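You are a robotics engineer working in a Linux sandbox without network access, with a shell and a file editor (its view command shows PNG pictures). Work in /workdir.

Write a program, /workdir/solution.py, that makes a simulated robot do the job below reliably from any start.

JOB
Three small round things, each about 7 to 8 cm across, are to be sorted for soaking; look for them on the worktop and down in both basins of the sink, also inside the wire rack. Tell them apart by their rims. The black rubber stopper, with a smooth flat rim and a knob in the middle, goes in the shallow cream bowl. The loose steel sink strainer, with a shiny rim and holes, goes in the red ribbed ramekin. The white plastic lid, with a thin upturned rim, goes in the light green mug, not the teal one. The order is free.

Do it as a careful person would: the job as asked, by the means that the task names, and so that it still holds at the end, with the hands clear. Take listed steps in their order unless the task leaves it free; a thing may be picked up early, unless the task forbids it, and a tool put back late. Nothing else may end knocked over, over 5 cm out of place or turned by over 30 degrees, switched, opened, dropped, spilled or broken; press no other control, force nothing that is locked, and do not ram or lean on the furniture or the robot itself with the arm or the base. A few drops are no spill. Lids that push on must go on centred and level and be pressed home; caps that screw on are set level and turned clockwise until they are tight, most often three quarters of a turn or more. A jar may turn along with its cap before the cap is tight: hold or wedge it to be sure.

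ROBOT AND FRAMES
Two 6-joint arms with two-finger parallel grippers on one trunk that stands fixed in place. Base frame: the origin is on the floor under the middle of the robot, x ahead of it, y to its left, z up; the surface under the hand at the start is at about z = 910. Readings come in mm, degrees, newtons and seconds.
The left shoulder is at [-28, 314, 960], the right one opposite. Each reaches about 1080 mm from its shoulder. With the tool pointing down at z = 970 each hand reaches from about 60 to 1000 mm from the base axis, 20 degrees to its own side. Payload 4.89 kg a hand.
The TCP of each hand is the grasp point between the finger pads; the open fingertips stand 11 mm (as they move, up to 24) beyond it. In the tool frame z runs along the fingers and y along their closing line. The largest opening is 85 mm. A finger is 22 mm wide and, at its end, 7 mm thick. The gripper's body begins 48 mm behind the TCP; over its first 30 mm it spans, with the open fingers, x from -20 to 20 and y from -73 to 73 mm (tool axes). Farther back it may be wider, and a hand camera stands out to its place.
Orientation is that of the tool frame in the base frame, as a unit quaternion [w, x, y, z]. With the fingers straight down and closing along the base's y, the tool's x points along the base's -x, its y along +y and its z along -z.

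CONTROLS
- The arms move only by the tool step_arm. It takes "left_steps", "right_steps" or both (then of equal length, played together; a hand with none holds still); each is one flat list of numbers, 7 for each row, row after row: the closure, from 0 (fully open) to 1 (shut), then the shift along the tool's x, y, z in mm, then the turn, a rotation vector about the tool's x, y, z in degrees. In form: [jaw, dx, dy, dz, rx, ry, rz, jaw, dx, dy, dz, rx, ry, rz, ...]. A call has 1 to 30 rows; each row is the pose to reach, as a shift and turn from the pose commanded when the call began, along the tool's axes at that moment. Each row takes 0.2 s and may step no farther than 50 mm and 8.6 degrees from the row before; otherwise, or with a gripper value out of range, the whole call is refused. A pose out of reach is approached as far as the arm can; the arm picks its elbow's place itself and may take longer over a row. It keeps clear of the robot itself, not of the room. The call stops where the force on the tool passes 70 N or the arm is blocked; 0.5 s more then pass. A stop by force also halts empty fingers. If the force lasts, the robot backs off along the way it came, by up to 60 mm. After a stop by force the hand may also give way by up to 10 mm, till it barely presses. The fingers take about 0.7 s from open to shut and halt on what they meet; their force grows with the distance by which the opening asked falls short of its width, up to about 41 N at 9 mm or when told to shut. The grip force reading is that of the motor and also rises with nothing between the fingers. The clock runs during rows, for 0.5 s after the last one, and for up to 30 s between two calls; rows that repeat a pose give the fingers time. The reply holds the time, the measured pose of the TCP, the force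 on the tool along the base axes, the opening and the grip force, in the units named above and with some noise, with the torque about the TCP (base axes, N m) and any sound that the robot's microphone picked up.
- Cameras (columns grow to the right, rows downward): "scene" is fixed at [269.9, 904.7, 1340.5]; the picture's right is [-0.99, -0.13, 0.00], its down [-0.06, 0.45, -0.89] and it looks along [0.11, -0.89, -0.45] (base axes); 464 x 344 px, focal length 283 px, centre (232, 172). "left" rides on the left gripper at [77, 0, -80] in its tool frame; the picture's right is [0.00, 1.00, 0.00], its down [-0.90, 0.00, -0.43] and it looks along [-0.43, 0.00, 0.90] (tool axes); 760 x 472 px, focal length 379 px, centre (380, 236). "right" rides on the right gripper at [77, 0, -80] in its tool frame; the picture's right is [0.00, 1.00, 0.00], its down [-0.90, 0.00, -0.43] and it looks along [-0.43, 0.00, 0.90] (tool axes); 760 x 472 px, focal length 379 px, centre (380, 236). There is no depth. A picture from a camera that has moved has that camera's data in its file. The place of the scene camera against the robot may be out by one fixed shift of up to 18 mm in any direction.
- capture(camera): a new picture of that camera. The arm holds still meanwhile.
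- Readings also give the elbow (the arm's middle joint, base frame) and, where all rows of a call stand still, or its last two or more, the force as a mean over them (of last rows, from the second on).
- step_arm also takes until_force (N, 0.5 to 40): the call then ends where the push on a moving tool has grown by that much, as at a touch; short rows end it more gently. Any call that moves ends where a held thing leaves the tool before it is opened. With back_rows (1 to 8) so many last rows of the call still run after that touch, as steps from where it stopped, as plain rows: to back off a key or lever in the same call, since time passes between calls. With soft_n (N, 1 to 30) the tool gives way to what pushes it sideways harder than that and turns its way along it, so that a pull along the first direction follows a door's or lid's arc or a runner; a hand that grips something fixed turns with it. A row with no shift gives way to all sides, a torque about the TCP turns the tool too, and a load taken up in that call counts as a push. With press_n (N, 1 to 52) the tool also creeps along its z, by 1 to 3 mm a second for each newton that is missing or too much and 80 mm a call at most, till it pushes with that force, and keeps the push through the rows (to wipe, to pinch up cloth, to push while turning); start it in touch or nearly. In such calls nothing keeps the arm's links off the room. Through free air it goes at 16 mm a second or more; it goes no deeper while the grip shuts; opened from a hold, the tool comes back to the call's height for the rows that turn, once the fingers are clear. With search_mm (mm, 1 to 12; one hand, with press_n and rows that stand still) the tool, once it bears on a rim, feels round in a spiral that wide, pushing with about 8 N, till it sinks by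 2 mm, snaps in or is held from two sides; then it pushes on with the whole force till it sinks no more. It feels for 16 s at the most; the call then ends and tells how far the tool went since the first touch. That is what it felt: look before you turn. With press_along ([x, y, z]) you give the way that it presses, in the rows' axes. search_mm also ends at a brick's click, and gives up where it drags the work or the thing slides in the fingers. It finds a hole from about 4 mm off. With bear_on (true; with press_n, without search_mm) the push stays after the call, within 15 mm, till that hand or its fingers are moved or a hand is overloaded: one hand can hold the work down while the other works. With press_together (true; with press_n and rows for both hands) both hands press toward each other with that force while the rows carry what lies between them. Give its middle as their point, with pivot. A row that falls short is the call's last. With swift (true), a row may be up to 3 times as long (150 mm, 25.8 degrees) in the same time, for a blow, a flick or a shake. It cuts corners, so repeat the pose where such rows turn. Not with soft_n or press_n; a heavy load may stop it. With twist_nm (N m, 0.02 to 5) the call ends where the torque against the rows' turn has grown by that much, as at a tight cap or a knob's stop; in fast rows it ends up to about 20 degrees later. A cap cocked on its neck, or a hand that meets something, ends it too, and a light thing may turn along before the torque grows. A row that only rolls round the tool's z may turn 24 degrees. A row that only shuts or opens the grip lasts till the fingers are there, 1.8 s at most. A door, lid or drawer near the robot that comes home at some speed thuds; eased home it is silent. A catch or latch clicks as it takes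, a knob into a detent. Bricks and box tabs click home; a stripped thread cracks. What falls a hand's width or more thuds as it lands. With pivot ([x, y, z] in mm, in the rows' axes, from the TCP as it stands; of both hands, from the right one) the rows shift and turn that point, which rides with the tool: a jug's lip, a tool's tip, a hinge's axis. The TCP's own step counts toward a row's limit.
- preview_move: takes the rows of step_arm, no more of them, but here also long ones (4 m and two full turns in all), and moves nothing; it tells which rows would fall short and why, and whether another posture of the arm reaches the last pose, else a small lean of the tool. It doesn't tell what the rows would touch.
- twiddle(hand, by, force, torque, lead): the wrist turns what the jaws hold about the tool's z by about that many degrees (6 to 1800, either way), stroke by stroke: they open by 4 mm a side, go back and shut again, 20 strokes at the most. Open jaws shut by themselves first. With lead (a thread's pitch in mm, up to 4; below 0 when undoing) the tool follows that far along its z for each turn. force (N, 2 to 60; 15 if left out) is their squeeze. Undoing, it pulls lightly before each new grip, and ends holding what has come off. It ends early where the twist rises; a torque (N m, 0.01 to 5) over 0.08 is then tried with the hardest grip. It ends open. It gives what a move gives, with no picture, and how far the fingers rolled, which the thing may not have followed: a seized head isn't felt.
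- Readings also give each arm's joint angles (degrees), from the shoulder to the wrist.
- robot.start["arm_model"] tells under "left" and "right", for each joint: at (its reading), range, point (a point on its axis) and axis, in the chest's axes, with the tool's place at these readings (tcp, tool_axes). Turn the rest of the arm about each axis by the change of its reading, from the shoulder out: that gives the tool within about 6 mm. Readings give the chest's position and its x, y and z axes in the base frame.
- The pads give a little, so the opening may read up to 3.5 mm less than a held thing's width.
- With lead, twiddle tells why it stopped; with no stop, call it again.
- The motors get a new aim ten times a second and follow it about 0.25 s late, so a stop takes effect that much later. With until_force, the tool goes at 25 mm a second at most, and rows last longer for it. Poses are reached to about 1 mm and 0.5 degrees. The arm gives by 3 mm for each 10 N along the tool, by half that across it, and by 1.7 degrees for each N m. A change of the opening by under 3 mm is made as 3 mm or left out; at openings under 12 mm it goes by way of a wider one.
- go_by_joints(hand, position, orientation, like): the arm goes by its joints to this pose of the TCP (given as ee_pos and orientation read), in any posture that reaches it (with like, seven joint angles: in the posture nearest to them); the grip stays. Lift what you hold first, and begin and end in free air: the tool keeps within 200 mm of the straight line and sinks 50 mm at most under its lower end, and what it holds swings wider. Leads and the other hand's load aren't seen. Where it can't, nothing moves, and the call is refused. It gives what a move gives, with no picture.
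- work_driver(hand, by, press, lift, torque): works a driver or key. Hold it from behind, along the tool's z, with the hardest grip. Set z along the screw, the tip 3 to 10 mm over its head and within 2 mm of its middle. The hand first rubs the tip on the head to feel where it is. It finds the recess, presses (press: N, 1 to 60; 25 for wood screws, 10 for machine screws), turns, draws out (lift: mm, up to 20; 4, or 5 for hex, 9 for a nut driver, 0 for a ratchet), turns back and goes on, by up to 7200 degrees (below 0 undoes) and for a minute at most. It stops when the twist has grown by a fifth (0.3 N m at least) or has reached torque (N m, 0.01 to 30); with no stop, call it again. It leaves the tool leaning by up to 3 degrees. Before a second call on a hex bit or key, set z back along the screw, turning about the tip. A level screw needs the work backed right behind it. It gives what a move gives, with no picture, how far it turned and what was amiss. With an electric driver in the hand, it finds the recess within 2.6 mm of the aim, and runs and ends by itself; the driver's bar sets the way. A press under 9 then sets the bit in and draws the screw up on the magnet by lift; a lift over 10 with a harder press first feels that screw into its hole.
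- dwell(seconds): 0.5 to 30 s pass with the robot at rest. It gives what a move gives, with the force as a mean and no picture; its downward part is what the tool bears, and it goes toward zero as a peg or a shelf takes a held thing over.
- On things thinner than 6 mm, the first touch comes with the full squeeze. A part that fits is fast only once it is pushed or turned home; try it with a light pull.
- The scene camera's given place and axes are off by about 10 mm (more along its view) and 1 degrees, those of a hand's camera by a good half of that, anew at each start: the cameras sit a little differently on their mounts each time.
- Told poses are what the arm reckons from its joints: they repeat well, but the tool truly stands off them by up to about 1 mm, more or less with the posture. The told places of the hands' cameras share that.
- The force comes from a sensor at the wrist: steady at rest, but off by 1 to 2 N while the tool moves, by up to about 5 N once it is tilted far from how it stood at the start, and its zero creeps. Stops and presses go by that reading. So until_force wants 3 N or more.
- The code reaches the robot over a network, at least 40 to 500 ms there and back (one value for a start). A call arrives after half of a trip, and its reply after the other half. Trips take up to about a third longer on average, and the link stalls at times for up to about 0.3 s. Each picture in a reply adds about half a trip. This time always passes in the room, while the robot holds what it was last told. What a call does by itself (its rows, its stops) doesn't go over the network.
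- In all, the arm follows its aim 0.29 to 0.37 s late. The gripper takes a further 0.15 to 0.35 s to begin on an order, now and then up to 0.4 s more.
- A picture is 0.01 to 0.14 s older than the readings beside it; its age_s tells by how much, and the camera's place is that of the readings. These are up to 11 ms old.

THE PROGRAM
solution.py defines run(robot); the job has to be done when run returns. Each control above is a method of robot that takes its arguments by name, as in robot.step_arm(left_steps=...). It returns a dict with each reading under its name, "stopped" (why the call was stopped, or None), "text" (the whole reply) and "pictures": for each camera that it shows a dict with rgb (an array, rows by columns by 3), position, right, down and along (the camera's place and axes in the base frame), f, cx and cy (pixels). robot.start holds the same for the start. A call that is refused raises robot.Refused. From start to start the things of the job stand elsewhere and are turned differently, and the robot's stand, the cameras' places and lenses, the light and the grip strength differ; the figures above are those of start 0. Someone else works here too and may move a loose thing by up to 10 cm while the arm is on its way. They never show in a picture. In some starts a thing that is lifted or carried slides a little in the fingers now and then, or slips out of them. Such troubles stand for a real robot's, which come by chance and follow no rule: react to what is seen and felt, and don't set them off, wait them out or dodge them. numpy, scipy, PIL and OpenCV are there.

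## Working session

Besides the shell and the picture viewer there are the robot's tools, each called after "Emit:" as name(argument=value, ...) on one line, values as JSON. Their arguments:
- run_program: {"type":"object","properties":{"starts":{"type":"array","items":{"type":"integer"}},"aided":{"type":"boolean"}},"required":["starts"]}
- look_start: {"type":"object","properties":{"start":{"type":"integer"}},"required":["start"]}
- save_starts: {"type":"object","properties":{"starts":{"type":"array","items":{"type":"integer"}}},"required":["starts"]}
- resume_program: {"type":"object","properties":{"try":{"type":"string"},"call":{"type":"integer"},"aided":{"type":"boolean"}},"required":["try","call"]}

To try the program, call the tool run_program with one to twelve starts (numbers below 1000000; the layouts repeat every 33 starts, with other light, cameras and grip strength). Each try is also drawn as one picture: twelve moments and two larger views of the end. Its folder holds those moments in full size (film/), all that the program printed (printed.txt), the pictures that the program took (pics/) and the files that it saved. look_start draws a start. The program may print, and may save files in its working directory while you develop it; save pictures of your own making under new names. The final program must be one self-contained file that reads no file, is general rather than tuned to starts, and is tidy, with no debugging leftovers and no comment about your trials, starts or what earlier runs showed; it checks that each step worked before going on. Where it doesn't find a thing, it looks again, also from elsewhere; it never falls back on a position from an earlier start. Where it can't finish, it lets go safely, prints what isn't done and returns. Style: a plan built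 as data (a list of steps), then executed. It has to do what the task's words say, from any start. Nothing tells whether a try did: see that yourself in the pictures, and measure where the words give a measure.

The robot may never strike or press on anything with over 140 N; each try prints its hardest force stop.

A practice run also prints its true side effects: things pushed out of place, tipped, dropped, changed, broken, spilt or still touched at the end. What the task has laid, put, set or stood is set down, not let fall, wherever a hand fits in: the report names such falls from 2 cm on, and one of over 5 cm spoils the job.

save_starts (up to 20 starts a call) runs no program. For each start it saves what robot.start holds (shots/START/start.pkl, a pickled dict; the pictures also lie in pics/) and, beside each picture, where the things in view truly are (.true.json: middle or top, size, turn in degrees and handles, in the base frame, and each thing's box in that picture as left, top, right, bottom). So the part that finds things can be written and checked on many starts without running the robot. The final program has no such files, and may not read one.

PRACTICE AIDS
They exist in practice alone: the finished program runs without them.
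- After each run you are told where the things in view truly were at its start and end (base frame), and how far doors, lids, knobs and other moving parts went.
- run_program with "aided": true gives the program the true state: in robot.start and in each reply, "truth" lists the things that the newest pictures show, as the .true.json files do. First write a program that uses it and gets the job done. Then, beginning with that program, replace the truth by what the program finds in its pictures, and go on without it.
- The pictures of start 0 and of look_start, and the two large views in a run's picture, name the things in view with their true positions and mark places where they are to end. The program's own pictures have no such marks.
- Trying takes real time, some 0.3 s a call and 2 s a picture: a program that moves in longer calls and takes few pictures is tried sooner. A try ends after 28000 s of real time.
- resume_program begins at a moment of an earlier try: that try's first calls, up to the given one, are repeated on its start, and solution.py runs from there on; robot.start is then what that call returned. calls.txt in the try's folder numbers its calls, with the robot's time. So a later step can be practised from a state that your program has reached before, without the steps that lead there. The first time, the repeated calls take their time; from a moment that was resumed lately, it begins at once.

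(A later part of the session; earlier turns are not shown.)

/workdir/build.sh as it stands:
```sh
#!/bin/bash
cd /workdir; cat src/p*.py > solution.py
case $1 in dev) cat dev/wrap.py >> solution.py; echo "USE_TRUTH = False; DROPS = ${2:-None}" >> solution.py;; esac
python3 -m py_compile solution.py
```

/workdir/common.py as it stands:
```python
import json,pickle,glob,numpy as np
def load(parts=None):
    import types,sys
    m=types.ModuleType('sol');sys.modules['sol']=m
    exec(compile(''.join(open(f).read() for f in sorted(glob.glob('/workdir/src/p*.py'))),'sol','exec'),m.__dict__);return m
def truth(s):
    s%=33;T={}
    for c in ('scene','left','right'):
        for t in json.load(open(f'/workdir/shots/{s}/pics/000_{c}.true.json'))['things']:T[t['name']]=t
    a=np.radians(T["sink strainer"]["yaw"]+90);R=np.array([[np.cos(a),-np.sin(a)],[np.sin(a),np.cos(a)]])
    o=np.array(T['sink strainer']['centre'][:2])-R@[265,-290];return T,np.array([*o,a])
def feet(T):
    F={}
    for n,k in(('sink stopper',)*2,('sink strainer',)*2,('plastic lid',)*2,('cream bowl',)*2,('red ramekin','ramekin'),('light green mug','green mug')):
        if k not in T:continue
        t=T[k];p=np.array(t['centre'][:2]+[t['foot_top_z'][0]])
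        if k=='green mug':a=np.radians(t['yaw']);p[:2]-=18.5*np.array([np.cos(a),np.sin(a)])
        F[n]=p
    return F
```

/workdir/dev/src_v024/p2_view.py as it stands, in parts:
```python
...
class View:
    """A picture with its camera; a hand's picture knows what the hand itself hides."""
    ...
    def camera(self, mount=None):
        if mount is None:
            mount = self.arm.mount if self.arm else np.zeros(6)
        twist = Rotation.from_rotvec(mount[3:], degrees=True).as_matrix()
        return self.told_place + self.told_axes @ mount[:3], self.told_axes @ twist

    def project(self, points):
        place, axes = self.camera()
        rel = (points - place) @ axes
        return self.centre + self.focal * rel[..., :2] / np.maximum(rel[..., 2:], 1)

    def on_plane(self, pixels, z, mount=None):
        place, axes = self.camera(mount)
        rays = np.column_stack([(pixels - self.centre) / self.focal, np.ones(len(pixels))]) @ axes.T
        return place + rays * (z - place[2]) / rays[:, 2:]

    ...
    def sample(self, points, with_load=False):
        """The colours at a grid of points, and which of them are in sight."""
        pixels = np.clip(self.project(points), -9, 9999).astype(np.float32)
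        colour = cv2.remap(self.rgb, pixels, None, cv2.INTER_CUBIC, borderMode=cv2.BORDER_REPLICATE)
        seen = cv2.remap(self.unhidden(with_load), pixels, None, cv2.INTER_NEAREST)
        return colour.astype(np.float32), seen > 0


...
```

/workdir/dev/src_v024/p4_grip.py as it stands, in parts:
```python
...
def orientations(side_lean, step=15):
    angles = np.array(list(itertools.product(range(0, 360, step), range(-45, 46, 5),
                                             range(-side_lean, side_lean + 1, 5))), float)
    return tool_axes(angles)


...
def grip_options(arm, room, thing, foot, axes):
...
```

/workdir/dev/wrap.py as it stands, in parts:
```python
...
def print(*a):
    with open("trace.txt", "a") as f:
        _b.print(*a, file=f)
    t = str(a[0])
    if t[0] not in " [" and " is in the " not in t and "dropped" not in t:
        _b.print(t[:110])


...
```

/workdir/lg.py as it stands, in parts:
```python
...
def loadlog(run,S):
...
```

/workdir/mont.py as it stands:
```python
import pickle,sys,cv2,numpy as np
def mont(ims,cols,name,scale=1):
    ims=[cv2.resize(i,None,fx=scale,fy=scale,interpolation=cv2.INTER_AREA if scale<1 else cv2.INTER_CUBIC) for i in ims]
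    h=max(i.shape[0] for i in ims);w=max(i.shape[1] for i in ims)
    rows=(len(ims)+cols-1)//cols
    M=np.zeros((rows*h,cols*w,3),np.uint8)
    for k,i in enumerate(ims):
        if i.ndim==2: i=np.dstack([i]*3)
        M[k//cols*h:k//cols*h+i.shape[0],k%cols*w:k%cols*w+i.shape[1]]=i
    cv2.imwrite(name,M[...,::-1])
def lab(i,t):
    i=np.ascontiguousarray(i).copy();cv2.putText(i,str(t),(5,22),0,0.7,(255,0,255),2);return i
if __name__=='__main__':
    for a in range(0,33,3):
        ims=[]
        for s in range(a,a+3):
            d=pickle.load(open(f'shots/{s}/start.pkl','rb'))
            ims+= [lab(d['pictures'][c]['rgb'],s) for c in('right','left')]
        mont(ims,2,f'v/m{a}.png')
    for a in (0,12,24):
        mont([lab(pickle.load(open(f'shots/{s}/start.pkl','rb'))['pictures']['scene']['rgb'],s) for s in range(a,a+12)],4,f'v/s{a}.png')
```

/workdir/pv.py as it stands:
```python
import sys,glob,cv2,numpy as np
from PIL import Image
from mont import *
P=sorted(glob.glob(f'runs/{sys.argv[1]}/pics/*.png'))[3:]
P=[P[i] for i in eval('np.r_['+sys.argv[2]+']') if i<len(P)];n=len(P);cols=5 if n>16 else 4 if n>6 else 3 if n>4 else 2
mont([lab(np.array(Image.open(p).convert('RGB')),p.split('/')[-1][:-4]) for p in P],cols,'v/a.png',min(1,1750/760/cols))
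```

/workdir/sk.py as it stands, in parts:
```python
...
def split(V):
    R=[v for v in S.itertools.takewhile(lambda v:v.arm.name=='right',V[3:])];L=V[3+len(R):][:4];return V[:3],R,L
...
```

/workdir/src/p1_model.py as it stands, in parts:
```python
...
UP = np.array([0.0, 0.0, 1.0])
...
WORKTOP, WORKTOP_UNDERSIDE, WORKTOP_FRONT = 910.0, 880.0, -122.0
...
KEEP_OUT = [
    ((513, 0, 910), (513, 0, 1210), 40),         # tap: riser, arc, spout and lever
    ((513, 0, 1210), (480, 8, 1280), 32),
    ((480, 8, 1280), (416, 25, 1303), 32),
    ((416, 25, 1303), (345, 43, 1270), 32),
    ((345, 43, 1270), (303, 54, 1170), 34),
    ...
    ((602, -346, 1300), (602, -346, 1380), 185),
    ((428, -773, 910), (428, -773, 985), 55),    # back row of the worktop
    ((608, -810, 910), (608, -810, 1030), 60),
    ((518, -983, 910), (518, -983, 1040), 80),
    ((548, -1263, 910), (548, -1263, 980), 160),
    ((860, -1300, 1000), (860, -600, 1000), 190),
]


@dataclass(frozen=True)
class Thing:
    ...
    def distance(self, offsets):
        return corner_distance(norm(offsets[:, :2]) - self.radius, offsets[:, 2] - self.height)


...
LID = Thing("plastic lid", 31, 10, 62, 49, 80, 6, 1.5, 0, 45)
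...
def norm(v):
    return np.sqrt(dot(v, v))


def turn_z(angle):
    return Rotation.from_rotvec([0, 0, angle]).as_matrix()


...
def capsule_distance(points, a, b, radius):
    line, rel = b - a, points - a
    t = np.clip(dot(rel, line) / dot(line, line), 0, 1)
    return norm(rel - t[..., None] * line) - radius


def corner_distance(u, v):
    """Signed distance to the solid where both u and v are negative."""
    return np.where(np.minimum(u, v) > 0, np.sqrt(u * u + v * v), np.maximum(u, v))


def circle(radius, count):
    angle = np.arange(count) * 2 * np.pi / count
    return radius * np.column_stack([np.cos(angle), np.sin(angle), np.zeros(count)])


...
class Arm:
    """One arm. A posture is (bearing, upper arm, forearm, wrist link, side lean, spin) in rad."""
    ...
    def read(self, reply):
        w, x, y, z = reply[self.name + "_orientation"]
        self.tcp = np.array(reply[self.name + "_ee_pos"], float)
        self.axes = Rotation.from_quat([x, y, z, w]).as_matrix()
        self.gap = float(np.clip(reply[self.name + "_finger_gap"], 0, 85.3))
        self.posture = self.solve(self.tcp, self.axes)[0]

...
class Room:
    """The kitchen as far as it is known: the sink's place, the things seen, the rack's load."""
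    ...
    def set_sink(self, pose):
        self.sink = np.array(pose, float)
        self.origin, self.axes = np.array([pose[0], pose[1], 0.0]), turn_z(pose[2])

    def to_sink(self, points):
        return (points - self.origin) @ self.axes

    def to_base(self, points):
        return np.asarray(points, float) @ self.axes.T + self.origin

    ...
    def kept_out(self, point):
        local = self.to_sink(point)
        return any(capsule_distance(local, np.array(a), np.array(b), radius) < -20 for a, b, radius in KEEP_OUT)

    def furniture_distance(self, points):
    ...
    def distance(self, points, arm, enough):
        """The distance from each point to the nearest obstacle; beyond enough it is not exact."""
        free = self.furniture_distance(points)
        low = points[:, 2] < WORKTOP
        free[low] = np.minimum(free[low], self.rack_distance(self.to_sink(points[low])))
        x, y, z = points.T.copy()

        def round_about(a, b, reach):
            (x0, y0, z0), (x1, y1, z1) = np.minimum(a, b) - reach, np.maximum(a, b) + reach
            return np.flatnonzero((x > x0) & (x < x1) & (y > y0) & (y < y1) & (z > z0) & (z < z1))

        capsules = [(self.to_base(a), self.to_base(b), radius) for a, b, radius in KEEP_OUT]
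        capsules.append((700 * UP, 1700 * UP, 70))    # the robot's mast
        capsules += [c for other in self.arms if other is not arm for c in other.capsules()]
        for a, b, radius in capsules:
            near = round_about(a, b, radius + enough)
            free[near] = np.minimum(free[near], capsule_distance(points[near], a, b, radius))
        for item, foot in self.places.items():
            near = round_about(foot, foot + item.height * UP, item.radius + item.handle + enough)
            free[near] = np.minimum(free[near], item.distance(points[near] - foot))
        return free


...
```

Emit:
run_program(starts=[2033,1000])

```text
start 2033: the program ran to its end; ended at 342 s after 97 calls; force stops 0; side effects: none; picture: runs/025_start2033/film.png
truly, at the start (base frame, mm): sink stopper middle [831.0, 894.0, 650.0], turned -11.0 degrees; cream bowl middle [877.0, 14.0, 932.0], turned -10.0 degrees; sink strainer middle [788.0, 323.0, 671.0], turned -90.0 degrees; ramekin middle [460.0, -126.0, 933.0], turned -1.0 degrees; plastic lid middle [561.0, 181.0, 915.0], turned -154.0 degrees; green mug middle [605.0, -318.0, 955.0], turned -50.0 degrees
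truly, at the end (base frame, mm): sink stopper middle [879.0, 13.0, 929.0], turned -89.0 degrees; cream bowl middle [877.0, 14.0, 932.0], turned -10.0 degrees; sink strainer middle [460.0, -126.0, 951.0], turned -135.0 degrees; ramekin middle [460.0, -126.0, 933.0], turned -1.0 degrees; plastic lid middle [592.0, -303.0, 922.0], turned 152.0 degrees; green mug middle [605.0, -318.0, 955.0], turned -50.0 degrees
truly, parts that move: disposer button slides from 0 (shut) to 5 (open) mm: -0 at the start, -0 to -0 on the way, -0 at the end; tap lever turns from 0 (shut) to 30 (open) degrees: -0 at the start, -0 to -0 on the way, -0 at the end; temperature collar turns from 0 (shut) to 90 (open) degrees: -0 at the start, -0 to -0 on the way, -0 at the end; tap spout turns from 0 (shut) to 60 (open) degrees: 0 at the start, 0 to 0 on the way, 0 at the end; soap pump slides from 0 (shut) to 13 (open) mm: -0 at the start, -0 to -0 on the way, -0 at the end; grinding plate turns from 0 (shut) to 360 (open) degrees: 0 at the start, 0 to 0 on the way, 0 at the end
the plastic lid is in the light green mug
the sink stopper is in the cream bowl
the sink strainer is in the red ramekin

start 1000: the program ran to its end; ended at 437 s after 116 calls; force stops 0; side effects: none; picture: runs/025_start1000/film.png
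truly, at the start (base frame, mm): sink stopper middle [703.0, 441.0, 650.0], turned 128.0 degrees; cream bowl middle [653.0, -298.0, 932.0], turned 45.0 degrees; sink strainer middle [787.0, -27.0, 671.0], turned -90.0 degrees; ramekin middle [559.0, -499.0, 933.0], turned 120.0 degrees; plastic lid middle [444.0, -96.0, 915.0], turned 57.0 degrees; green mug middle [865.0, -297.0, 955.0], turned -8.0 degrees
truly, at the end (base frame, mm): sink stopper middle [652.0, -298.0, 929.0], turned 7.0 degrees; cream bowl middle [653.0, -298.0, 932.0], turned 45.0 degrees; sink strainer middle [559.0, -495.0, 950.0], turned -80.0 degrees; ramekin middle [557.0, -498.0, 933.0], turned 120.0 degrees; green mug middle [865.0, -297.0, 955.0], turned -8.0 degrees
truly, parts that move: dishwasher program dial turns from 0 (shut) to 240 (open) degrees: 0 at the start, 0 to 0 on the way, 0 at the end; tap lever turns from 0 (shut) to 30 (open) degrees: -0 at the start, -0 to -0 on the way, -0 at the end; temperature collar turns from 0 (shut) to 90 (open) degrees: -0 at the start, -0 to -0 on the way, -0 at the end; tap spout turns from 0 (shut) to 60 (open) degrees: 0 at the start, 0 to 0 on the way, 0 at the end; soap pump slides from 0 (shut) to 13 (open) mm: -0 at the start, -0 to -0 on the way, -0 at the end; grinding plate turns from 0 (shut) to 360 (open) degrees: 0 at the start, 0 to 0 on the way, 0 at the end
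the plastic lid slipped out of the fingers
the plastic lid cannot be reached where it seems to be
the plastic lid cannot be reached where it seems to be
the plastic lid cannot be reached where it seems to be
the plastic lid cannot be reached where it seems to be
the plastic lid cannot be reached where it seems to be
the plastic lid cannot be reached where it seems to be
the plastic lid cannot be reached where it seems to be
the plastic lid cannot be reached where it seems to be
the plastic lid cannot be reached where it seems to be
sort: the plastic lid would not go in
the sink stopper slipped out of the fingers
the red ramekin is not where it was
the plastic lid is NOT in the light green mug
the sink stopper is in the cream bowl
the sink strainer is in the red ramekin
```

```bash
cd /workdir && python3 pv.py 025_start1000 14:30; sed -n 38,75p runs/025_start1000/calls.txt | tr '\n' ';'
```

```text
38 142.8 s step_arm;39 149.8 s step_arm;40 151.3 s step_arm;41 157.4 s step_arm;42 157.5 s capture;43 169.8 s step_arm;44 170.0 s capture;45 180.7 s step_arm;46 180.9 s capture;47 189.5 s step_arm;48 189.6 s capture;49 195.8 s step_arm;50 196.0 s capture;51 203.1 s step_arm;52 203.3 s capture;53 211.4 s step_arm;54 211.6 s capture;55 220.9 s step_arm;56 221.0 s capture;57 229.5 s step_arm;58 229.7 s capture;59 245.3 s step_arm;60 247.1 s step_arm;61 253.5 s step_arm;62 253.6 s capture;63 261.0 s step_arm;64 263.1 s step_arm;65 266.6 s step_arm;66 272.1 s step_arm;67 274.8 s step_arm;68 274.9 s capture;69 281.9 s step_arm;70 283.7 s step_arm;71 290.7 s step_arm;72 292.7 s step_arm;73 292.9 s capture;74 298.6 s step_arm;75 300.6 s step_arm;
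```

View /workdir/v/a.png

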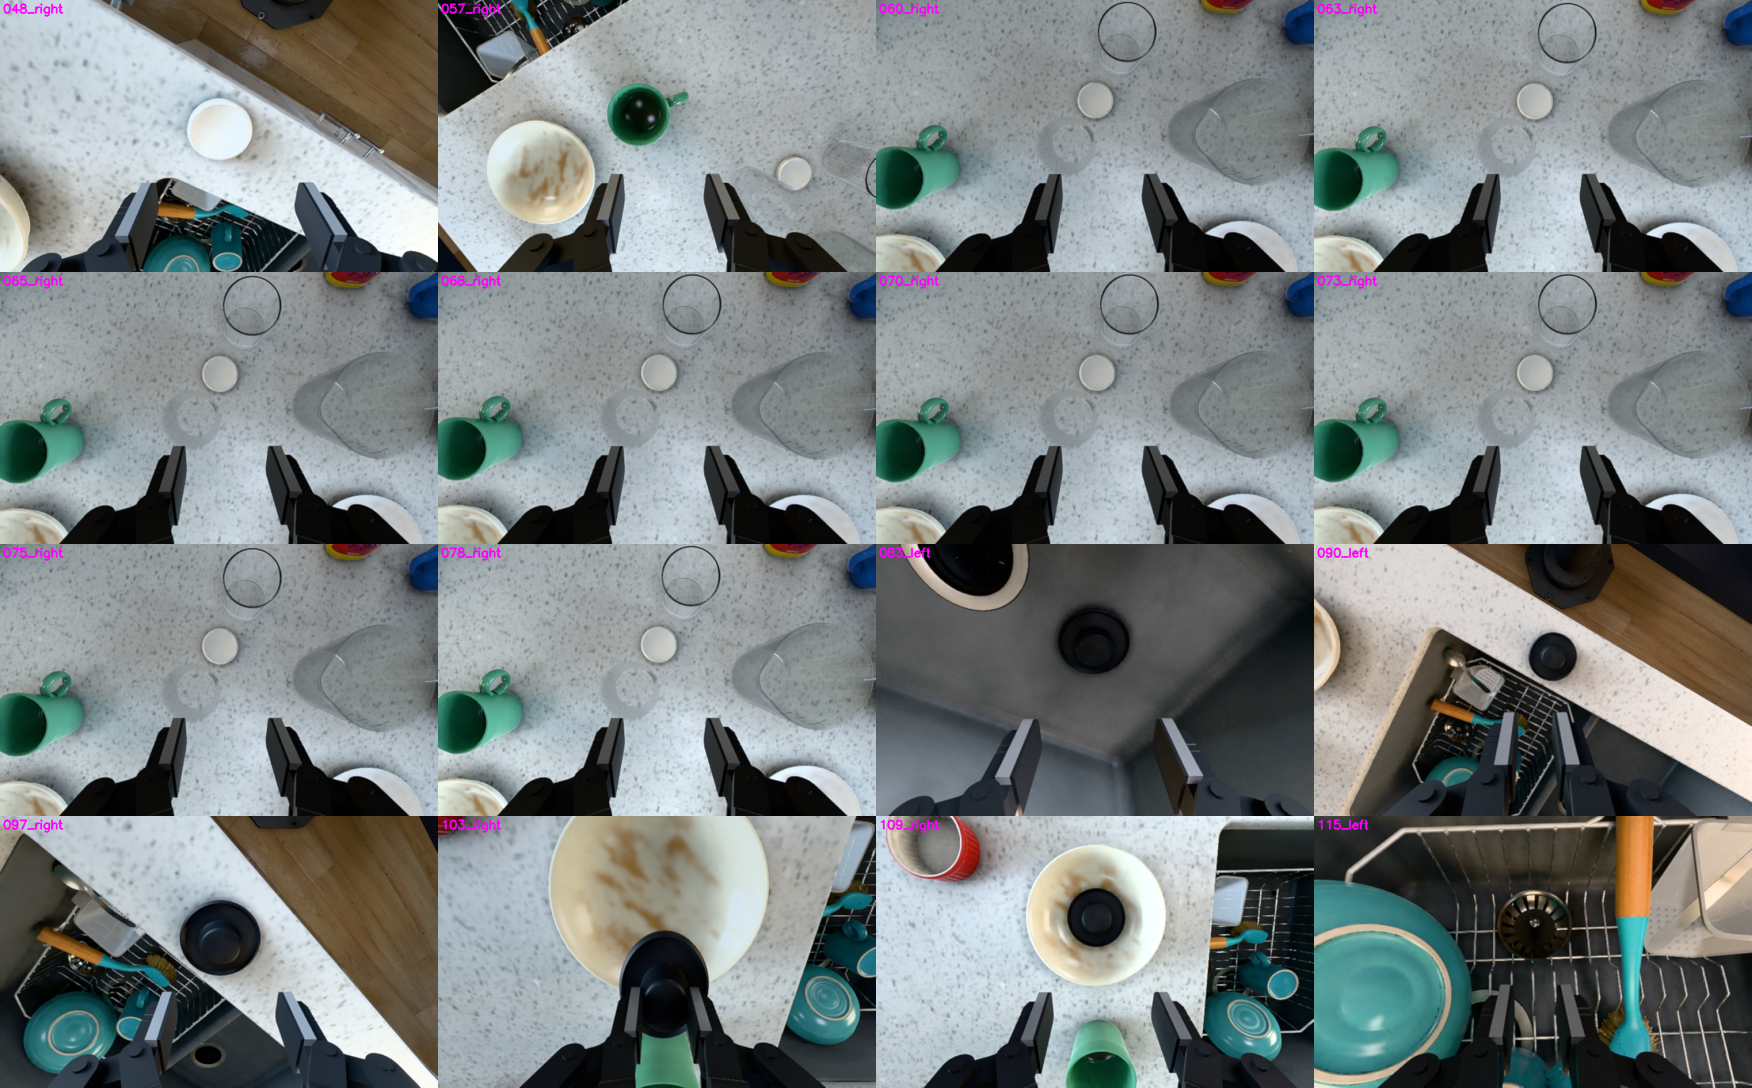

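```bash
cd /workdir && cat > g1.py <<'E'
from common import *
from PIL import Image
import cv2
from mont import *
S=load();np.set_printoptions(precision=1,suppress=True)
T,k=truth(1000);room=S.Room([]);room.set_sink(k)
def view(f):
    d=json.load(open(f[:-3]+'json'));d['rgb']=np.array(Image.open(f).convert('RGB'));return S.View(d)
if __name__=='__main__':
    v=view('runs/025_start1000/pics/060_right.png')
    print('lid',room.to_sink(v.on_plane(np.array([[380,174.]]),917)),'cam',room.to_sink(v.camera()[0]))
    # every named thing in the sink frame
    import collections
    D=collections.defaultdict(list)
    for s in range(33):
        T,k=truth(s);room.set_sink(k)
        for n,t in T.items():D[n].append(np.r_[room.to_sink(np.array(t['centre'],float)),t.get('size',[0,0,0])])
    for n,a in D.items():a=np.array(a);print(n,len(a),a.mean(0),'min',a.min(0)[:2],'max',a.max(0)[:2])
    mont([lab(view(f'runs/025_start1000/pics/{n}_right.png').rgb,n) for n in ('057','060')],2,'v/a.png',1.15)
E
python3 g1.py; sed -n 325,385p src/p1_model.py
```

```text
lid [[ 502.4 -796.6  917. ]] cam [ 454.2 -809.1 1287.1]
sink stopper 33 [253.7 168.6 650.   81.   81.   25. ] min [75. 64.] max [386. 319.]
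cream bowl 33 [ 215.4 -581.8  932.   176.   173.    45. ] min [ -29. -750.] max [ 354. -451.]
sink strainer 33 [ 265. -290.  671.   82.   78.   31.] min [ 265. -290.] max [ 265. -290.]
ramekin 33 [ -10.8 -790.6  933.    90.    88.    46. ] min [  -86. -1004.] max [  82. -589.]
plastic lid 33 [  -4.3 -497.   915.    62.    62.    10. ] min [ -94.  -837.3] max [ 181. -231.]
green mug 33 [ 215.9 -814.3  955.   124.    85.    90. ] min [  46.5 -931. ] max [ 484. -560.]
tap spout 2 [ 407.9   24.5 1233.     0.     0.     0. ] min [407.8  24. ] max [408.  25.]
tap lever 1 [ 505.4  -94.8 1109.     0.     0.     0. ] min [505.4 -94.8] max [505.4 -94.8]
temperature collar 1 [ 516.7  -79.3 1097.     0.     0.     0. ] min [516.7 -79.3] max [516.7 -79.3]
dishwasher program dial 1 [ -90. -728.  777.    0.    0.    0.] min [ -90. -728.] max [ -90. -728.]
juice glass 2 [ 428. -773.  956.   80.   78.   92.] min [ 428. -773.] max [ 428. -773.]
serving spoon 1 [  88. -319.  742.  216.   37.   18.] min [  88. -319.] max [  88. -319.]
        (shoulder, elbow, radius), big = links[0], balls[:, 3] > 20
        own = [(shoulder[:, None], elbow[:, None], radius + 10),
               (self.base, shoulder[:, None], 75), (self.base - 160 * UP, self.base, 80)]
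        for capsule in own:
            free = np.minimum(free, np.min(capsule_distance(hand[:, big], *capsule) - balls[big, 3], 1))
        # The shoulder's housing dips below the worktop. It moves little, so it needs less room.
        for point in (self.base + 1.3 * (shoulder - self.base), shoulder + 0.2 * (elbow - shoulder)):
            free = np.minimum(free, 4 * (room.furniture_distance(point) - 62))
        return free


# ---------------------------------------------------------------- what the arms must not touch

def outside_rack(local):
    """How far places in the sink's frame lie outside the rack's rim."""
    u, v = (abs(local[..., i] - RACK_MIDDLE[i]) - RACK_HALF[i] for i in (0, 1))
    return np.maximum(np.maximum(u, v), (u + v + 38) / np.sqrt(2))


class Room:
    """The kitchen as far as it is known: the sink's place, the things seen, the rack's load."""
    CELL, GRID_CORNER, GRID_SHAPE = 4.0, np.array([0.0, -390.0, 650.0]), (116, 98, 60)

    def __init__(self, arms):
        self.arms = arms
        self.places = {}        # thing or dish -> its foot
        self.margin = WIDE_MARGIN
        self.rack_load = None   # distance to what lies in the rack, on a grid
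        self.set_sink((0, 0, 0))

    def without(self, thing, arms=False):
        """The same room with a thing taken out, and with the arms out of each other's way."""
        room = copy.copy(self)
        room.places = {item: foot for item, foot in self.places.items() if item is not thing}
        room.arms = [] if arms else self.arms
        return room

    def set_sink(self, pose):
        self.sink = np.array(pose, float)
        self.origin, self.axes = np.array([pose[0], pose[1], 0.0]), turn_z(pose[2])

    def to_sink(self, points):
        return (points - self.origin) @ self.axes

    def to_base(self, points):
        return np.asarray(points, float) @ self.axes.T + self.origin

    def zone_floor(self, point):
        """The height of what a thing at this place stands on."""
        a, b, _ = self.to_sink(point)
        if not (0 < a < SINK_LENGTH and abs(b) < SINK_HALF_WIDTH):
            return WORKTOP
        return BASIN_FLOOR if b > 0 else RACK_FLOOR

    def way_from_under(self, thing):
        """The level shift that brings a thing out from under the rims of the dishes next to it."""
        shift = np.zeros(3)
        for dish, foot in self.places.items():
            away = (self.places[thing] - foot) * (1 - UP)
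            if isinstance(dish, Dish) and norm(away) > 0.8 * dish.radius:
                shift += away * max((dish.radius + thing.radius + 6) / norm(away) - 1, 0)
```

View /workdir/v/a.png

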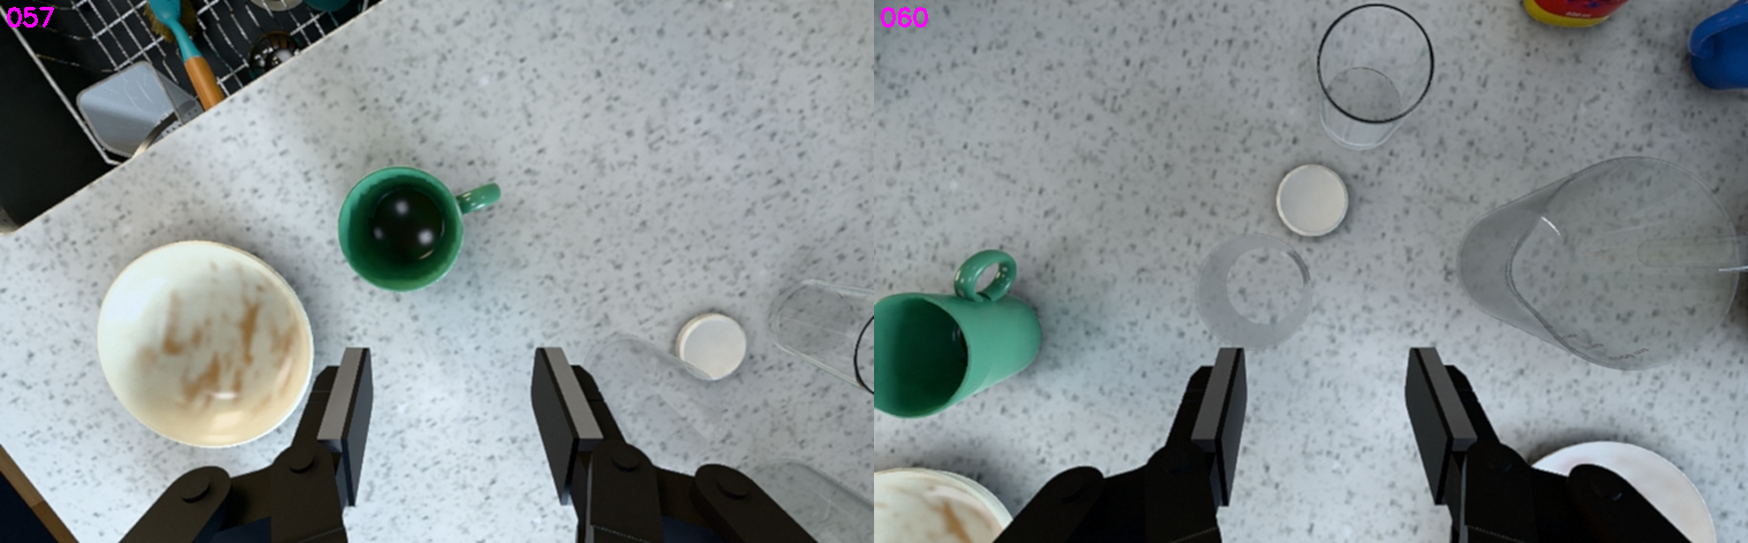

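```bash
cd /workdir && cat > g2.py <<'E'
from g1 import *
T,k=truth(1000);room.set_sink(k)
CY=eval(open('cy.txt').read())
def draw(v,room,sc=2):
    im=cv2.resize(v.rgb,None,fx=sc,fy=sc,interpolation=cv2.INTER_CUBIC)
    for a,b,r0,r1,h in CY:
        for r,z,c in((r0,910,(255,0,0)),(r1,910+h,(255,255,0))):
            for p in v.project(room.to_base(S.circle(r,28)+[a,b,z])):cv2.circle(im,tuple(np.clip((p+.5)*sc-.5,-99,9999).round().astype(int).tolist()),2,c,-1)
    return im
if __name__=='__main__':
    v=view('runs/025_start1000/pics/060_right.png')
    for name,pb,pt,rt in(('juice',(1268,286),(1254,290),58),('tall',(1362,108),(1375,63),58),('jug',(1530,268),(1632,262),105)):
        f=lambda p:np.array([[(p[0]-874)/1.15,p[1]/1.15]])
        base=room.to_sink(v.on_plane(f(pb),912))[0];zs=np.arange(920,1200)
        d=[S.norm((room.to_sink(v.on_plane(f(pt),z))[0]-base)[:2]) for z in zs];z=zs[np.argmin(d)]
        print(name,base,z-910,min(d),S.norm(v.on_plane(f(pt),z)-v.on_plane(f((pt[0],pt[1]+rt)),z)))
    mont([draw(v,room)[:760,500:],draw(view('runs/025_start1000/pics/057_right.png'),room)[300:,900:]],2,'v/a.png',0.85)
E
echo "[(428,-773,28,40,92),(608,-810,32,36,125),(518,-983,50,70,130)]" > cy.txt; python3 g2.py
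```

```text
juice [ 422.3 -779.5  912. ] 85 2.7527531016536315 [39.1]
tall [ 589.8 -818.3  912. ] 86 1.4308908774389446 [37.9]
jug [ 495.2 -993.5  912. ] 121 5.963019739350919 [62.1]
```

View /workdir/v/a.png

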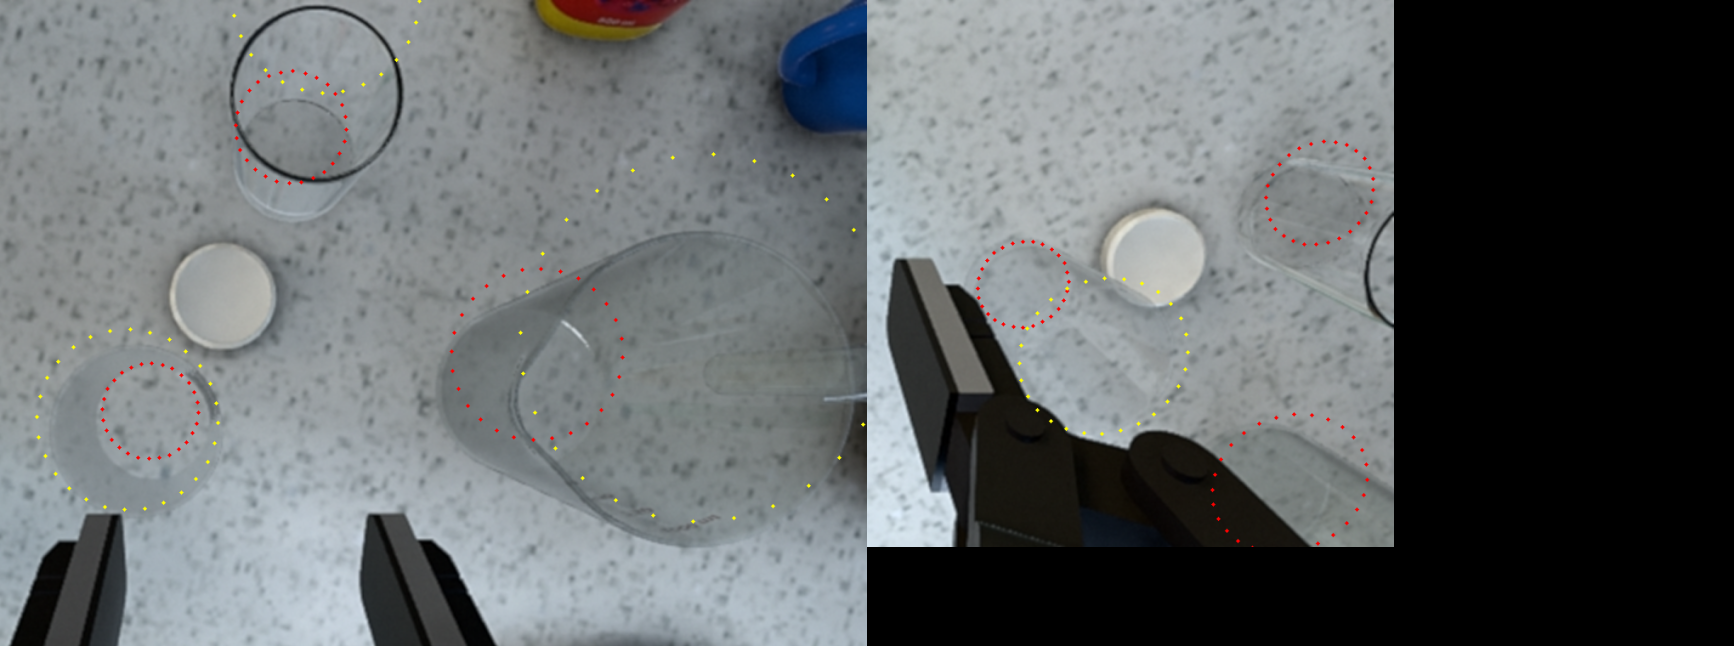

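```bash
cd /workdir && echo "[(428,-773,28,40,92),(596,-812,33,39,92),(501,-987,50,62,128)]" > cy.txt; cat > g3.py <<'E'
from lg import *
import sys
S=load();CY=eval(open('cy.txt').read());ims=[]
for r in sys.argv[1:]:
    V,room,A,D=loadlog(r,S);c=room.to_base([520,-880,950.]);best=[]
    T,k=truth(int(r.split('start')[1]));print(r,(room.to_base([520,-880,950.])-[*k[:2],0])@S.turn_z(k[2])-[520,-880,950])
    for v in V:
        pts=room.to_base(np.array([[a,b,910+h] for a,b,_,_,H in CY for h in(0,H)],float))
        if v.sample(pts[None])[1].all():best.append((S.norm(v.camera()[0]-c),v.index))
    for d,i in sorted(best)[:2]:
        v=V[i];sc=2;im=cv2.resize(v.rgb,None,fx=sc,fy=sc,interpolation=cv2.INTER_CUBIC);P=[]
        for a,b,r0,r1,h in CY:
            for rr,z,col in((r0,910,(255,0,0)),(r1,910+h,(255,255,0))):
                for p in v.project(room.to_base(S.circle(rr,20)+[a,b,z])):
                    q=np.clip((p+.5)*sc-.5,-99,9999).round().astype(int);P.append(q);cv2.circle(im,tuple(q.tolist()),2,col,-1)
        P=np.array(P);m=(P.min(0)+P.max(0))//2;x0=int(np.clip(m[0]-290,0,1520-580));y0=int(np.clip(m[1]-240,0,944-480))
        ims.append(lab(im[y0:y0+480,x0:x0+580],f'{r} {i}'))
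mont(ims[:6],3,'v/a.png',1)
E
python3 g3.py 018_start10 018_start19 018_start4 018_start32
```

```text
018_start10 [-4.20733723e-01  8.95748769e-01 -1.13686838e-13]
018_start19 [7.21260065e-02 8.33717409e-01 2.27373675e-13]
018_start4 [-2.36264927e-01  1.78812291e+00 -1.13686838e-13]
018_start32 [0.69211659 1.39496631 0.        ]
```

View /workdir/v/a.png

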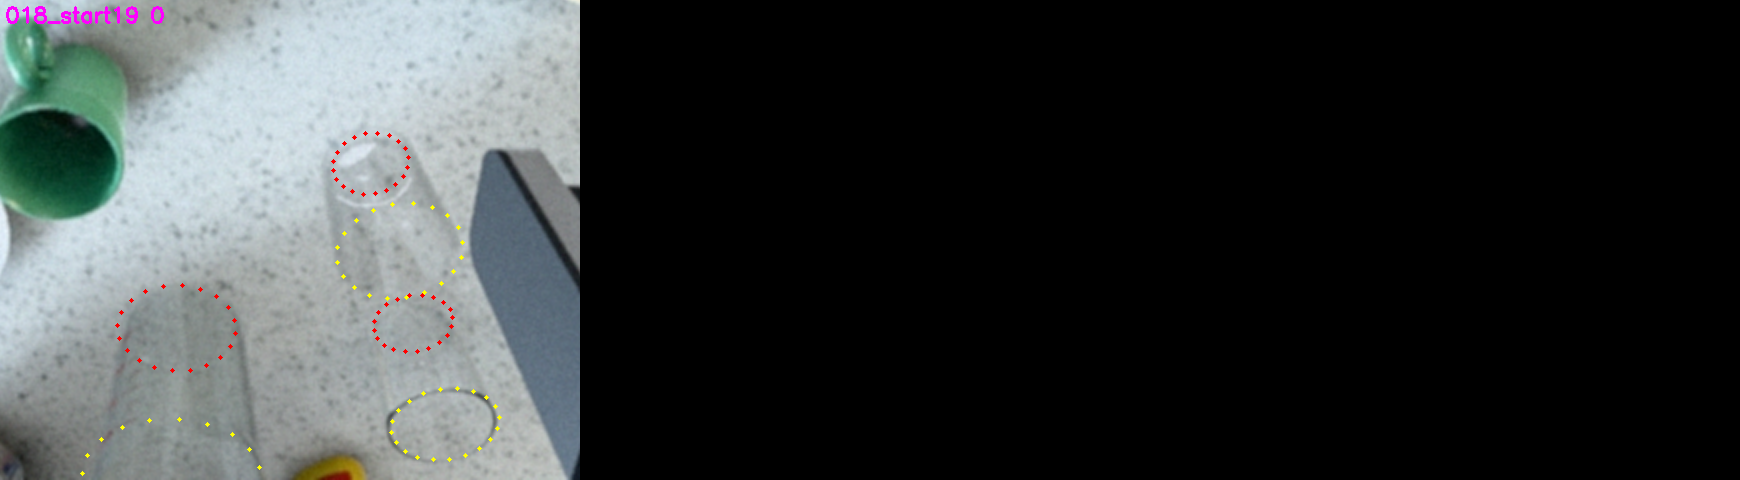

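```bash
cd /workdir && sed -i 's/for d,i in sorted(best)\[:2\]/for d,i in sorted(best)[:1]/; s/^    T,k=truth.*$//; s/if v.sample(pts\[None\])\[1\].all():/if v.sample(pts[None])[1][0,2:].all() and v.sample(room.to_base(S.circle(62,8)+[501,-987,1038])[None])[1].all():/' g3.py && python3 g3.py $(ls -d runs/01[2345]*/log.pkl | cut -d/ -f2)
```

```text
(no output)
```

View /workdir/v/a.png

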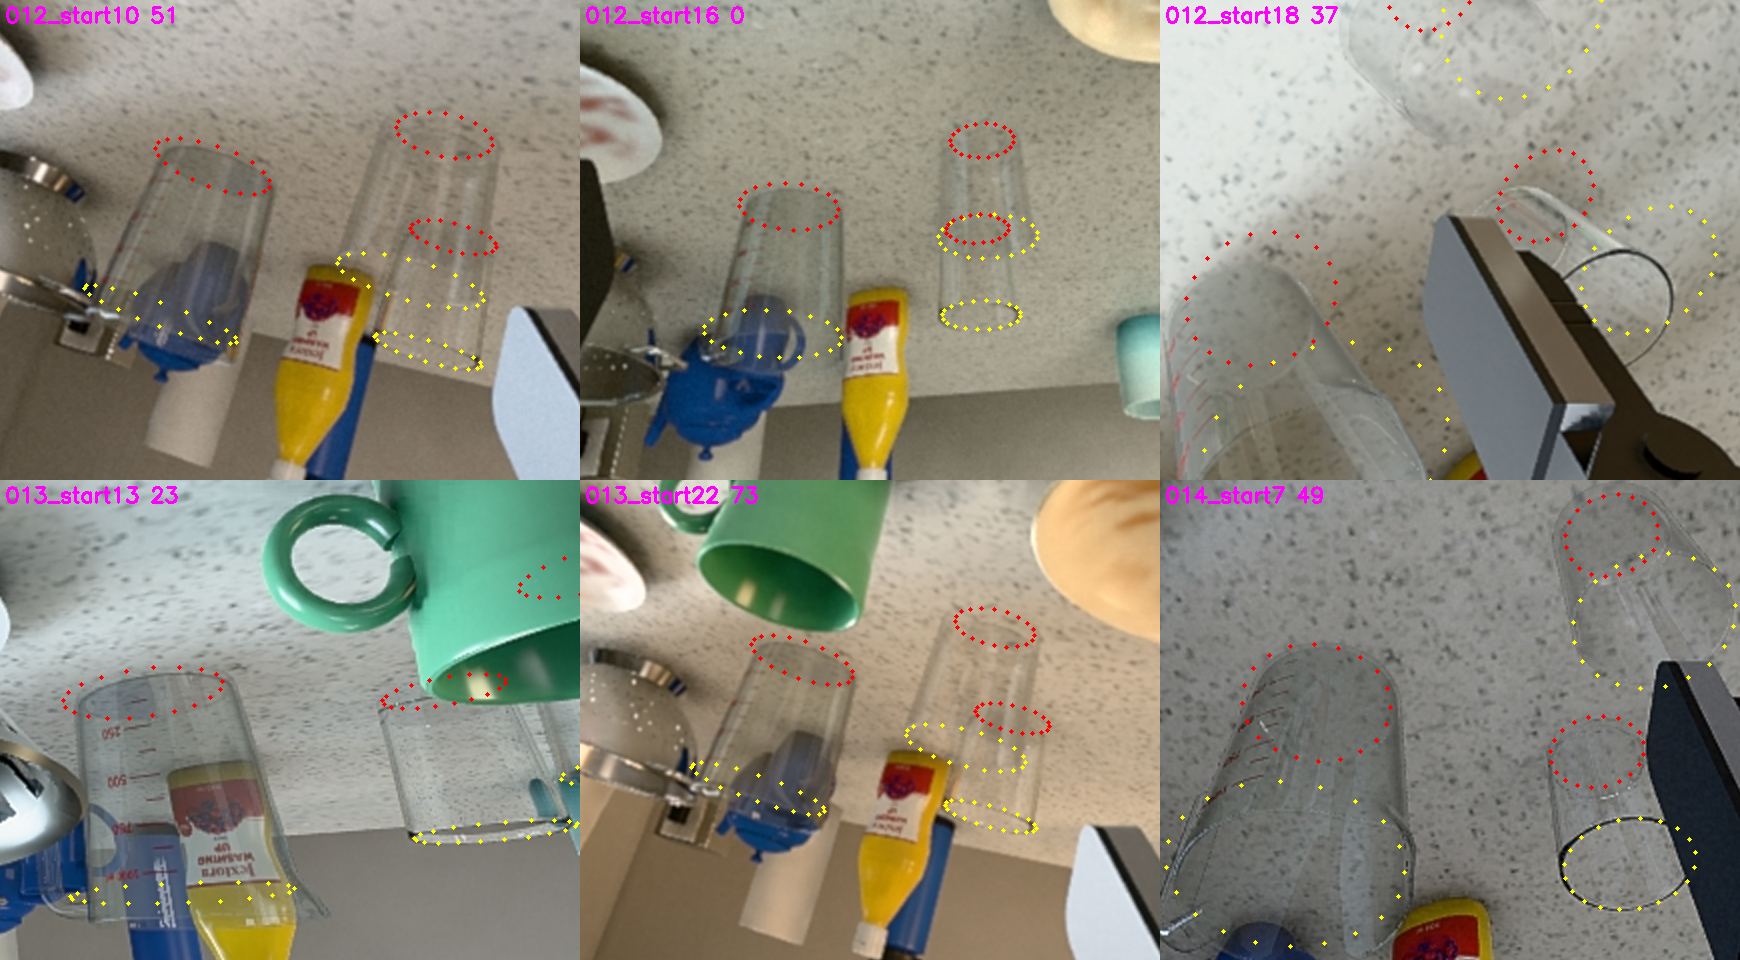

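```bash
cd /workdir && cat > g4.py <<'E'
from lg import *
S=load();np.set_printoptions(precision=1,suppress=True)
for f in sorted(glob.glob('runs/01[2-9]*/log.pkl')):
    D=pickle.load(open(f,'rb'));r=f.split('/')[1];T,k=truth(int(r.split('start')[1]));room=S.Room([]);room.set_sink(D['sink'])
    g=[t for e in D['log'] for t in e['truth'] or [] if t['name']=='juice glass']
    e=((room.to_base([500,-800,0.])-[*k[:2],0])@S.turn_z(k[2])-[500,-800,0])[:2]
    print(r,e,'' if not g else ((np.array(g[0]['centre'])-[*k[:2],0])@S.turn_z(k[2]))[:2],end=' | ')
E
python3 g4.py
```

```text
012_start10 [0.7 1.6] [ 428. -773.] | 012_start11 [1.4 3.5] [ 428. -773.] | 012_start12 [0.5 1.8] [ 427. -773.] | 012_start15 [1.  1.5] [ 428. -773.] | 012_start16 [0.1 2. ] [ 427.6 -773.7] | 012_start17 [-0.3  2.2] [ 427. -773.] | 012_start18 [-2.5 28.8] [ 427. -773.] | 012_start19 [0.7 1.9] [ 428. -773.] | 012_start20 [-2.4  1.5] [ 427. -773.] | 012_start4 [-0.7  1.2] [ 428. -773.] | 012_start8 [-1.5 -0.5] [ 427. -773.] | 012_start9 [-1.7 -0.5] [ 428. -773.] | 013_start13 [-0.2  5. ] [ 427.6 -772.2] | 013_start21 [1.2 3.3] [ 428. -773.] | 013_start22 [0.3 1.2] [ 428. -773.] | 013_start23 [0.7 3.8] [ 428. -773.] | 013_start24 [1.2 2.1] [ 428. -773.] | 013_start25 [-0.   1.7] [ 428. -773.] | 013_start26 [-1.6  1.9] [ 427. -773.] | 013_start27 [0.2 2.2] [ 428. -773.] | 013_start28 [0.3 3.8] [ 427. -773.] | 013_start30 [0.2 2.5] [ 427. -773.] | 013_start31 [-0.6  1.8] [ 428. -773.] | 013_start32 [1.4 2.4] [ 428. -773.] | 014_start10 [0.3 1.5] [ 428. -773.] | 014_start17 [0.1 1.9] [ 427. -773.] | 014_start22 [-0.7  0. ] [ 428. -773.] | 014_start23 [0.5 3.9] [ 428. -773.] | 014_start4 [-0.8  1.1] [ 428. -773.] | 014_start7 [0.4 0.4] [ 427. -773.] | 015_start10 [0.5 1.3] [ 428. -773.] | 015_start14 [-0.2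  2.7] [ 428. -773.] | 015_start17 [-1.2  1.4] [ 427. -773.] | 015_start28 [-1.   1.8] [ 427. -773.] | 015_start4 [-1.3  1. ] [ 428. -773.] | 015_start7 [1.2 0.8] [ 427. -773.] | 018_start10 [-0.3  0.9] [ 428. -773.] | 018_start11 [1.9 4.1] [ 428. -773.] | 018_start19 [-0.   0.8] [ 428. -773.] | 018_start24 [0.3 1.6] [ 428. -773.] | 018_start32 [0.6 1.4] [ 428. -773.] | 018_start4 [-0.5  1.7] [ 428. -773.] | 
```

```bash
cd /workdir && cp -r src dev/src_v025 && cat > rm.py <<'E'
# reach map for the lid over the back of the worktop
from common import *
import sys,cv2
from multiprocessing import Pool
S=load();cv2.setNumThreads(1)
def setup(s):
    st=pickle.load(open(f'shots/{s}/start.pkl','rb'));A=[S.Arm(h,st) for h in('right','left')];T,k=truth(s);room=S.Room([]);room.set_sink(k);room.margin=30
    F=feet(T);room.places={d:F[d.name] for d in(S.BOWL,S.MUG,S.RAMEKIN)};return A,room
def ok(A,room,a,b):
    foot=room.to_base([a,b,910]);axes=S.orientations(S.LID.side_lean)
    return min(S.grip_options(arm,room,S.LID,foot,axes)[0].min() for arm in A[:1])
def row(x):
    s,a=x;A,room=setup(s);out=''
    for b in range(-440,-1121,-34):
        foot=room.to_base([a,b,910])
        busy=any(S.norm((foot-p)[:2])<d.radius*.8+31 for d,p in room.places.items()) or any(np.hypot(a-x,b-y)<r+31 for x,y,r in((428,-773,33),(596,-812,33),(501,-987,50)))
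        c=0 if busy else ok(A,room,a,b);out+=' ' if busy else '#' if c==np.inf else '+' if c>70 else '.'
    return out
if __name__=='__main__':
    L=list(map(int,sys.argv[1:]));As=list(range(680,150,-34));R=Pool(2).map(row,[(s,a) for a in As for s in L])
    for i,a in enumerate(As):print(a,' | '.join(R[i*len(L):(i+1)*len(L)]))
    A,room=setup(10);print('case',ok(A,room,508,-790),'unreachable',sum(r.count('#') for r in R))
E
time python3 rm.py 10 12 20
python3 - <<'E'
def sub(f,a,b):
    s=open(f).read();assert s.count(a)==1,(f,a,s.count(a));open(f,'w').write(s.replace(a,b))
f='src/p1_model.py'
sub(f,'''    ((428, -773, 910), (428, -773, 985), 55),    # back row of the worktop
    ((608, -810, 910), (608, -810, 1030), 60),
    ((518, -983, 910), (518, -983, 1040), 80),
''','''    ((503, -985, 910), (503, -985, 1050), 82),   # jug, colander and back row of the worktop
''')
sub(f,'''    ((860, -1300, 1000), (860, -600, 1000), 190),
]
''','''    ((860, -1300, 1000), (860, -600, 1000), 190),
]
GLASSES, GLASS_RADIUS, GLASS_HEIGHT = [(428, -773, WORKTOP), (596, -812, WORKTOP)], 47.0, 99.0
''')
sub(f,'''        return corner_distance(norm(offsets[:, :2]) - self.radius, offsets[:, 2] - self.height)
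''','''        return cylinder_distance(offsets, self.radius, self.height)
''')
sub(f,'''def circle(radius, count):''','''def cylinder_distance(offsets, radius, height):
    return corner_distance(norm(offsets[..., :2]) - radius, offsets[..., 2] - height)


def circle(radius, count):''')
sub(f,'''        return any(capsule_distance(local, np.array(a), np.array(b), radius) < -20 for a, b, radius in KEEP_OUT)
''','''        depths = [capsule_distance(local, np.array(a), np.array(b), radius) for a, b, radius in KEEP_OUT]
        return min(depths) < -20 or cylinder_distance(local - GLASSES, GLASS_RADIUS, GLASS_HEIGHT).min() < -5
''')
sub(f,'''        for item, foot in self.places.items():
            near = round_about(foot, foot + item.height''','''        for foot in self.to_base(GLASSES):
            near = round_about(foot, foot + GLASS_HEIGHT * UP, GLASS_RADIUS + enough)
            free[near] = np.minimum(free[near], cylinder_distance(points[near] - foot, GLASS_RADIUS, GLASS_HEIGHT))
        for item, foot in self.places.items():
            near = round_about(foot, foot + item.height''')
E
python3 rm.py 10 12 20
```

```text
680 ##################### | ##++################# | #####################
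646 ##########   ######## | #+......##   ######## | ##########   ########
612 ##########   ######## | +.......+#   ######## | ##########   ########
578 ###++...##   ### #### | ..........   ### #### | ##########   ### ####
544 +.......##   ##    ## | .........#   ##    ## | ##########   ##    ##
510 ........######     ## | .........#####     ## | ######+#######     ##
476 ........#   ##     ## | .........   #+     ## | ###++++##   ##     ##
442 ...+....    #+.   .++ | ........    #+.   .++ | #++#   #    #+.   .++
408 ..####..#   ......... | .........   ......... | ++.     +   .........
374 .##  #...  .......... | .........  #......... | .+      +  ..........
340 .#    ............... | ........+##.......... | ..      .............
306 ..    ............... | ........# #+......... | ...     .............
272 ..+  +............... | .......+   #......... | ...    ..............
238 ..++++............... | .......#   #......... | .....................
204 ..    ............... | ..  ....   +......... | .....................
170 .      .............. | .     ...++.......... | .....................
case inf unreachable 284
680 ##################### | ##++################# | #####################
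646 ##########   ######## | #+......+#   ######## | ##########   ########
612 ##########   ######## | +........+   ######## | ##########   ########
578 ###++...+#   ### #### | ..........   ### #### | ##########   ### ####
544 +.......+#   ##    ## | ..........   ##    ## | ##########   ##    ##
510 ........+#####     ## | ..........++##     ## | ######+#######     ##
476 ........#   ##     ## | .........   +#     ## | ###++++##   ##     ##
442 ...+....    #++   +## | ........    .++   +## | #++#   +    #++   +##
408 ..####...   ......... | .........   ......... | ++.     +   .........
374 .##  #...  .......... | .........  .......... | .+      +  ..........
340 .#    ............... | .........##.......... | ..      .............
306 ..    ............... | ........# #.......... | ...     .............
272 ..+  +............... | .......+   #......... | ...    ..............
238 ..++++............... | .......#   #......... | .....................
204 ..    ............... | ..  ....   +......... | .....................
170 .      .............. | .     ...++.......... | .....................
case inf unreachable 277
real	0m19.569s
user	0m31.598s
sys	0m3.499s
```

```bash
cd /workdir && md5sum solution.py && cp dev/src_v025/p*.py src/ && ./build.sh && md5sum solution.py
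```

```text
65114ce42d51ff25f8246f964c150c22  solution.py
65114ce42d51ff25f8246f964c150c22  solution.py
```

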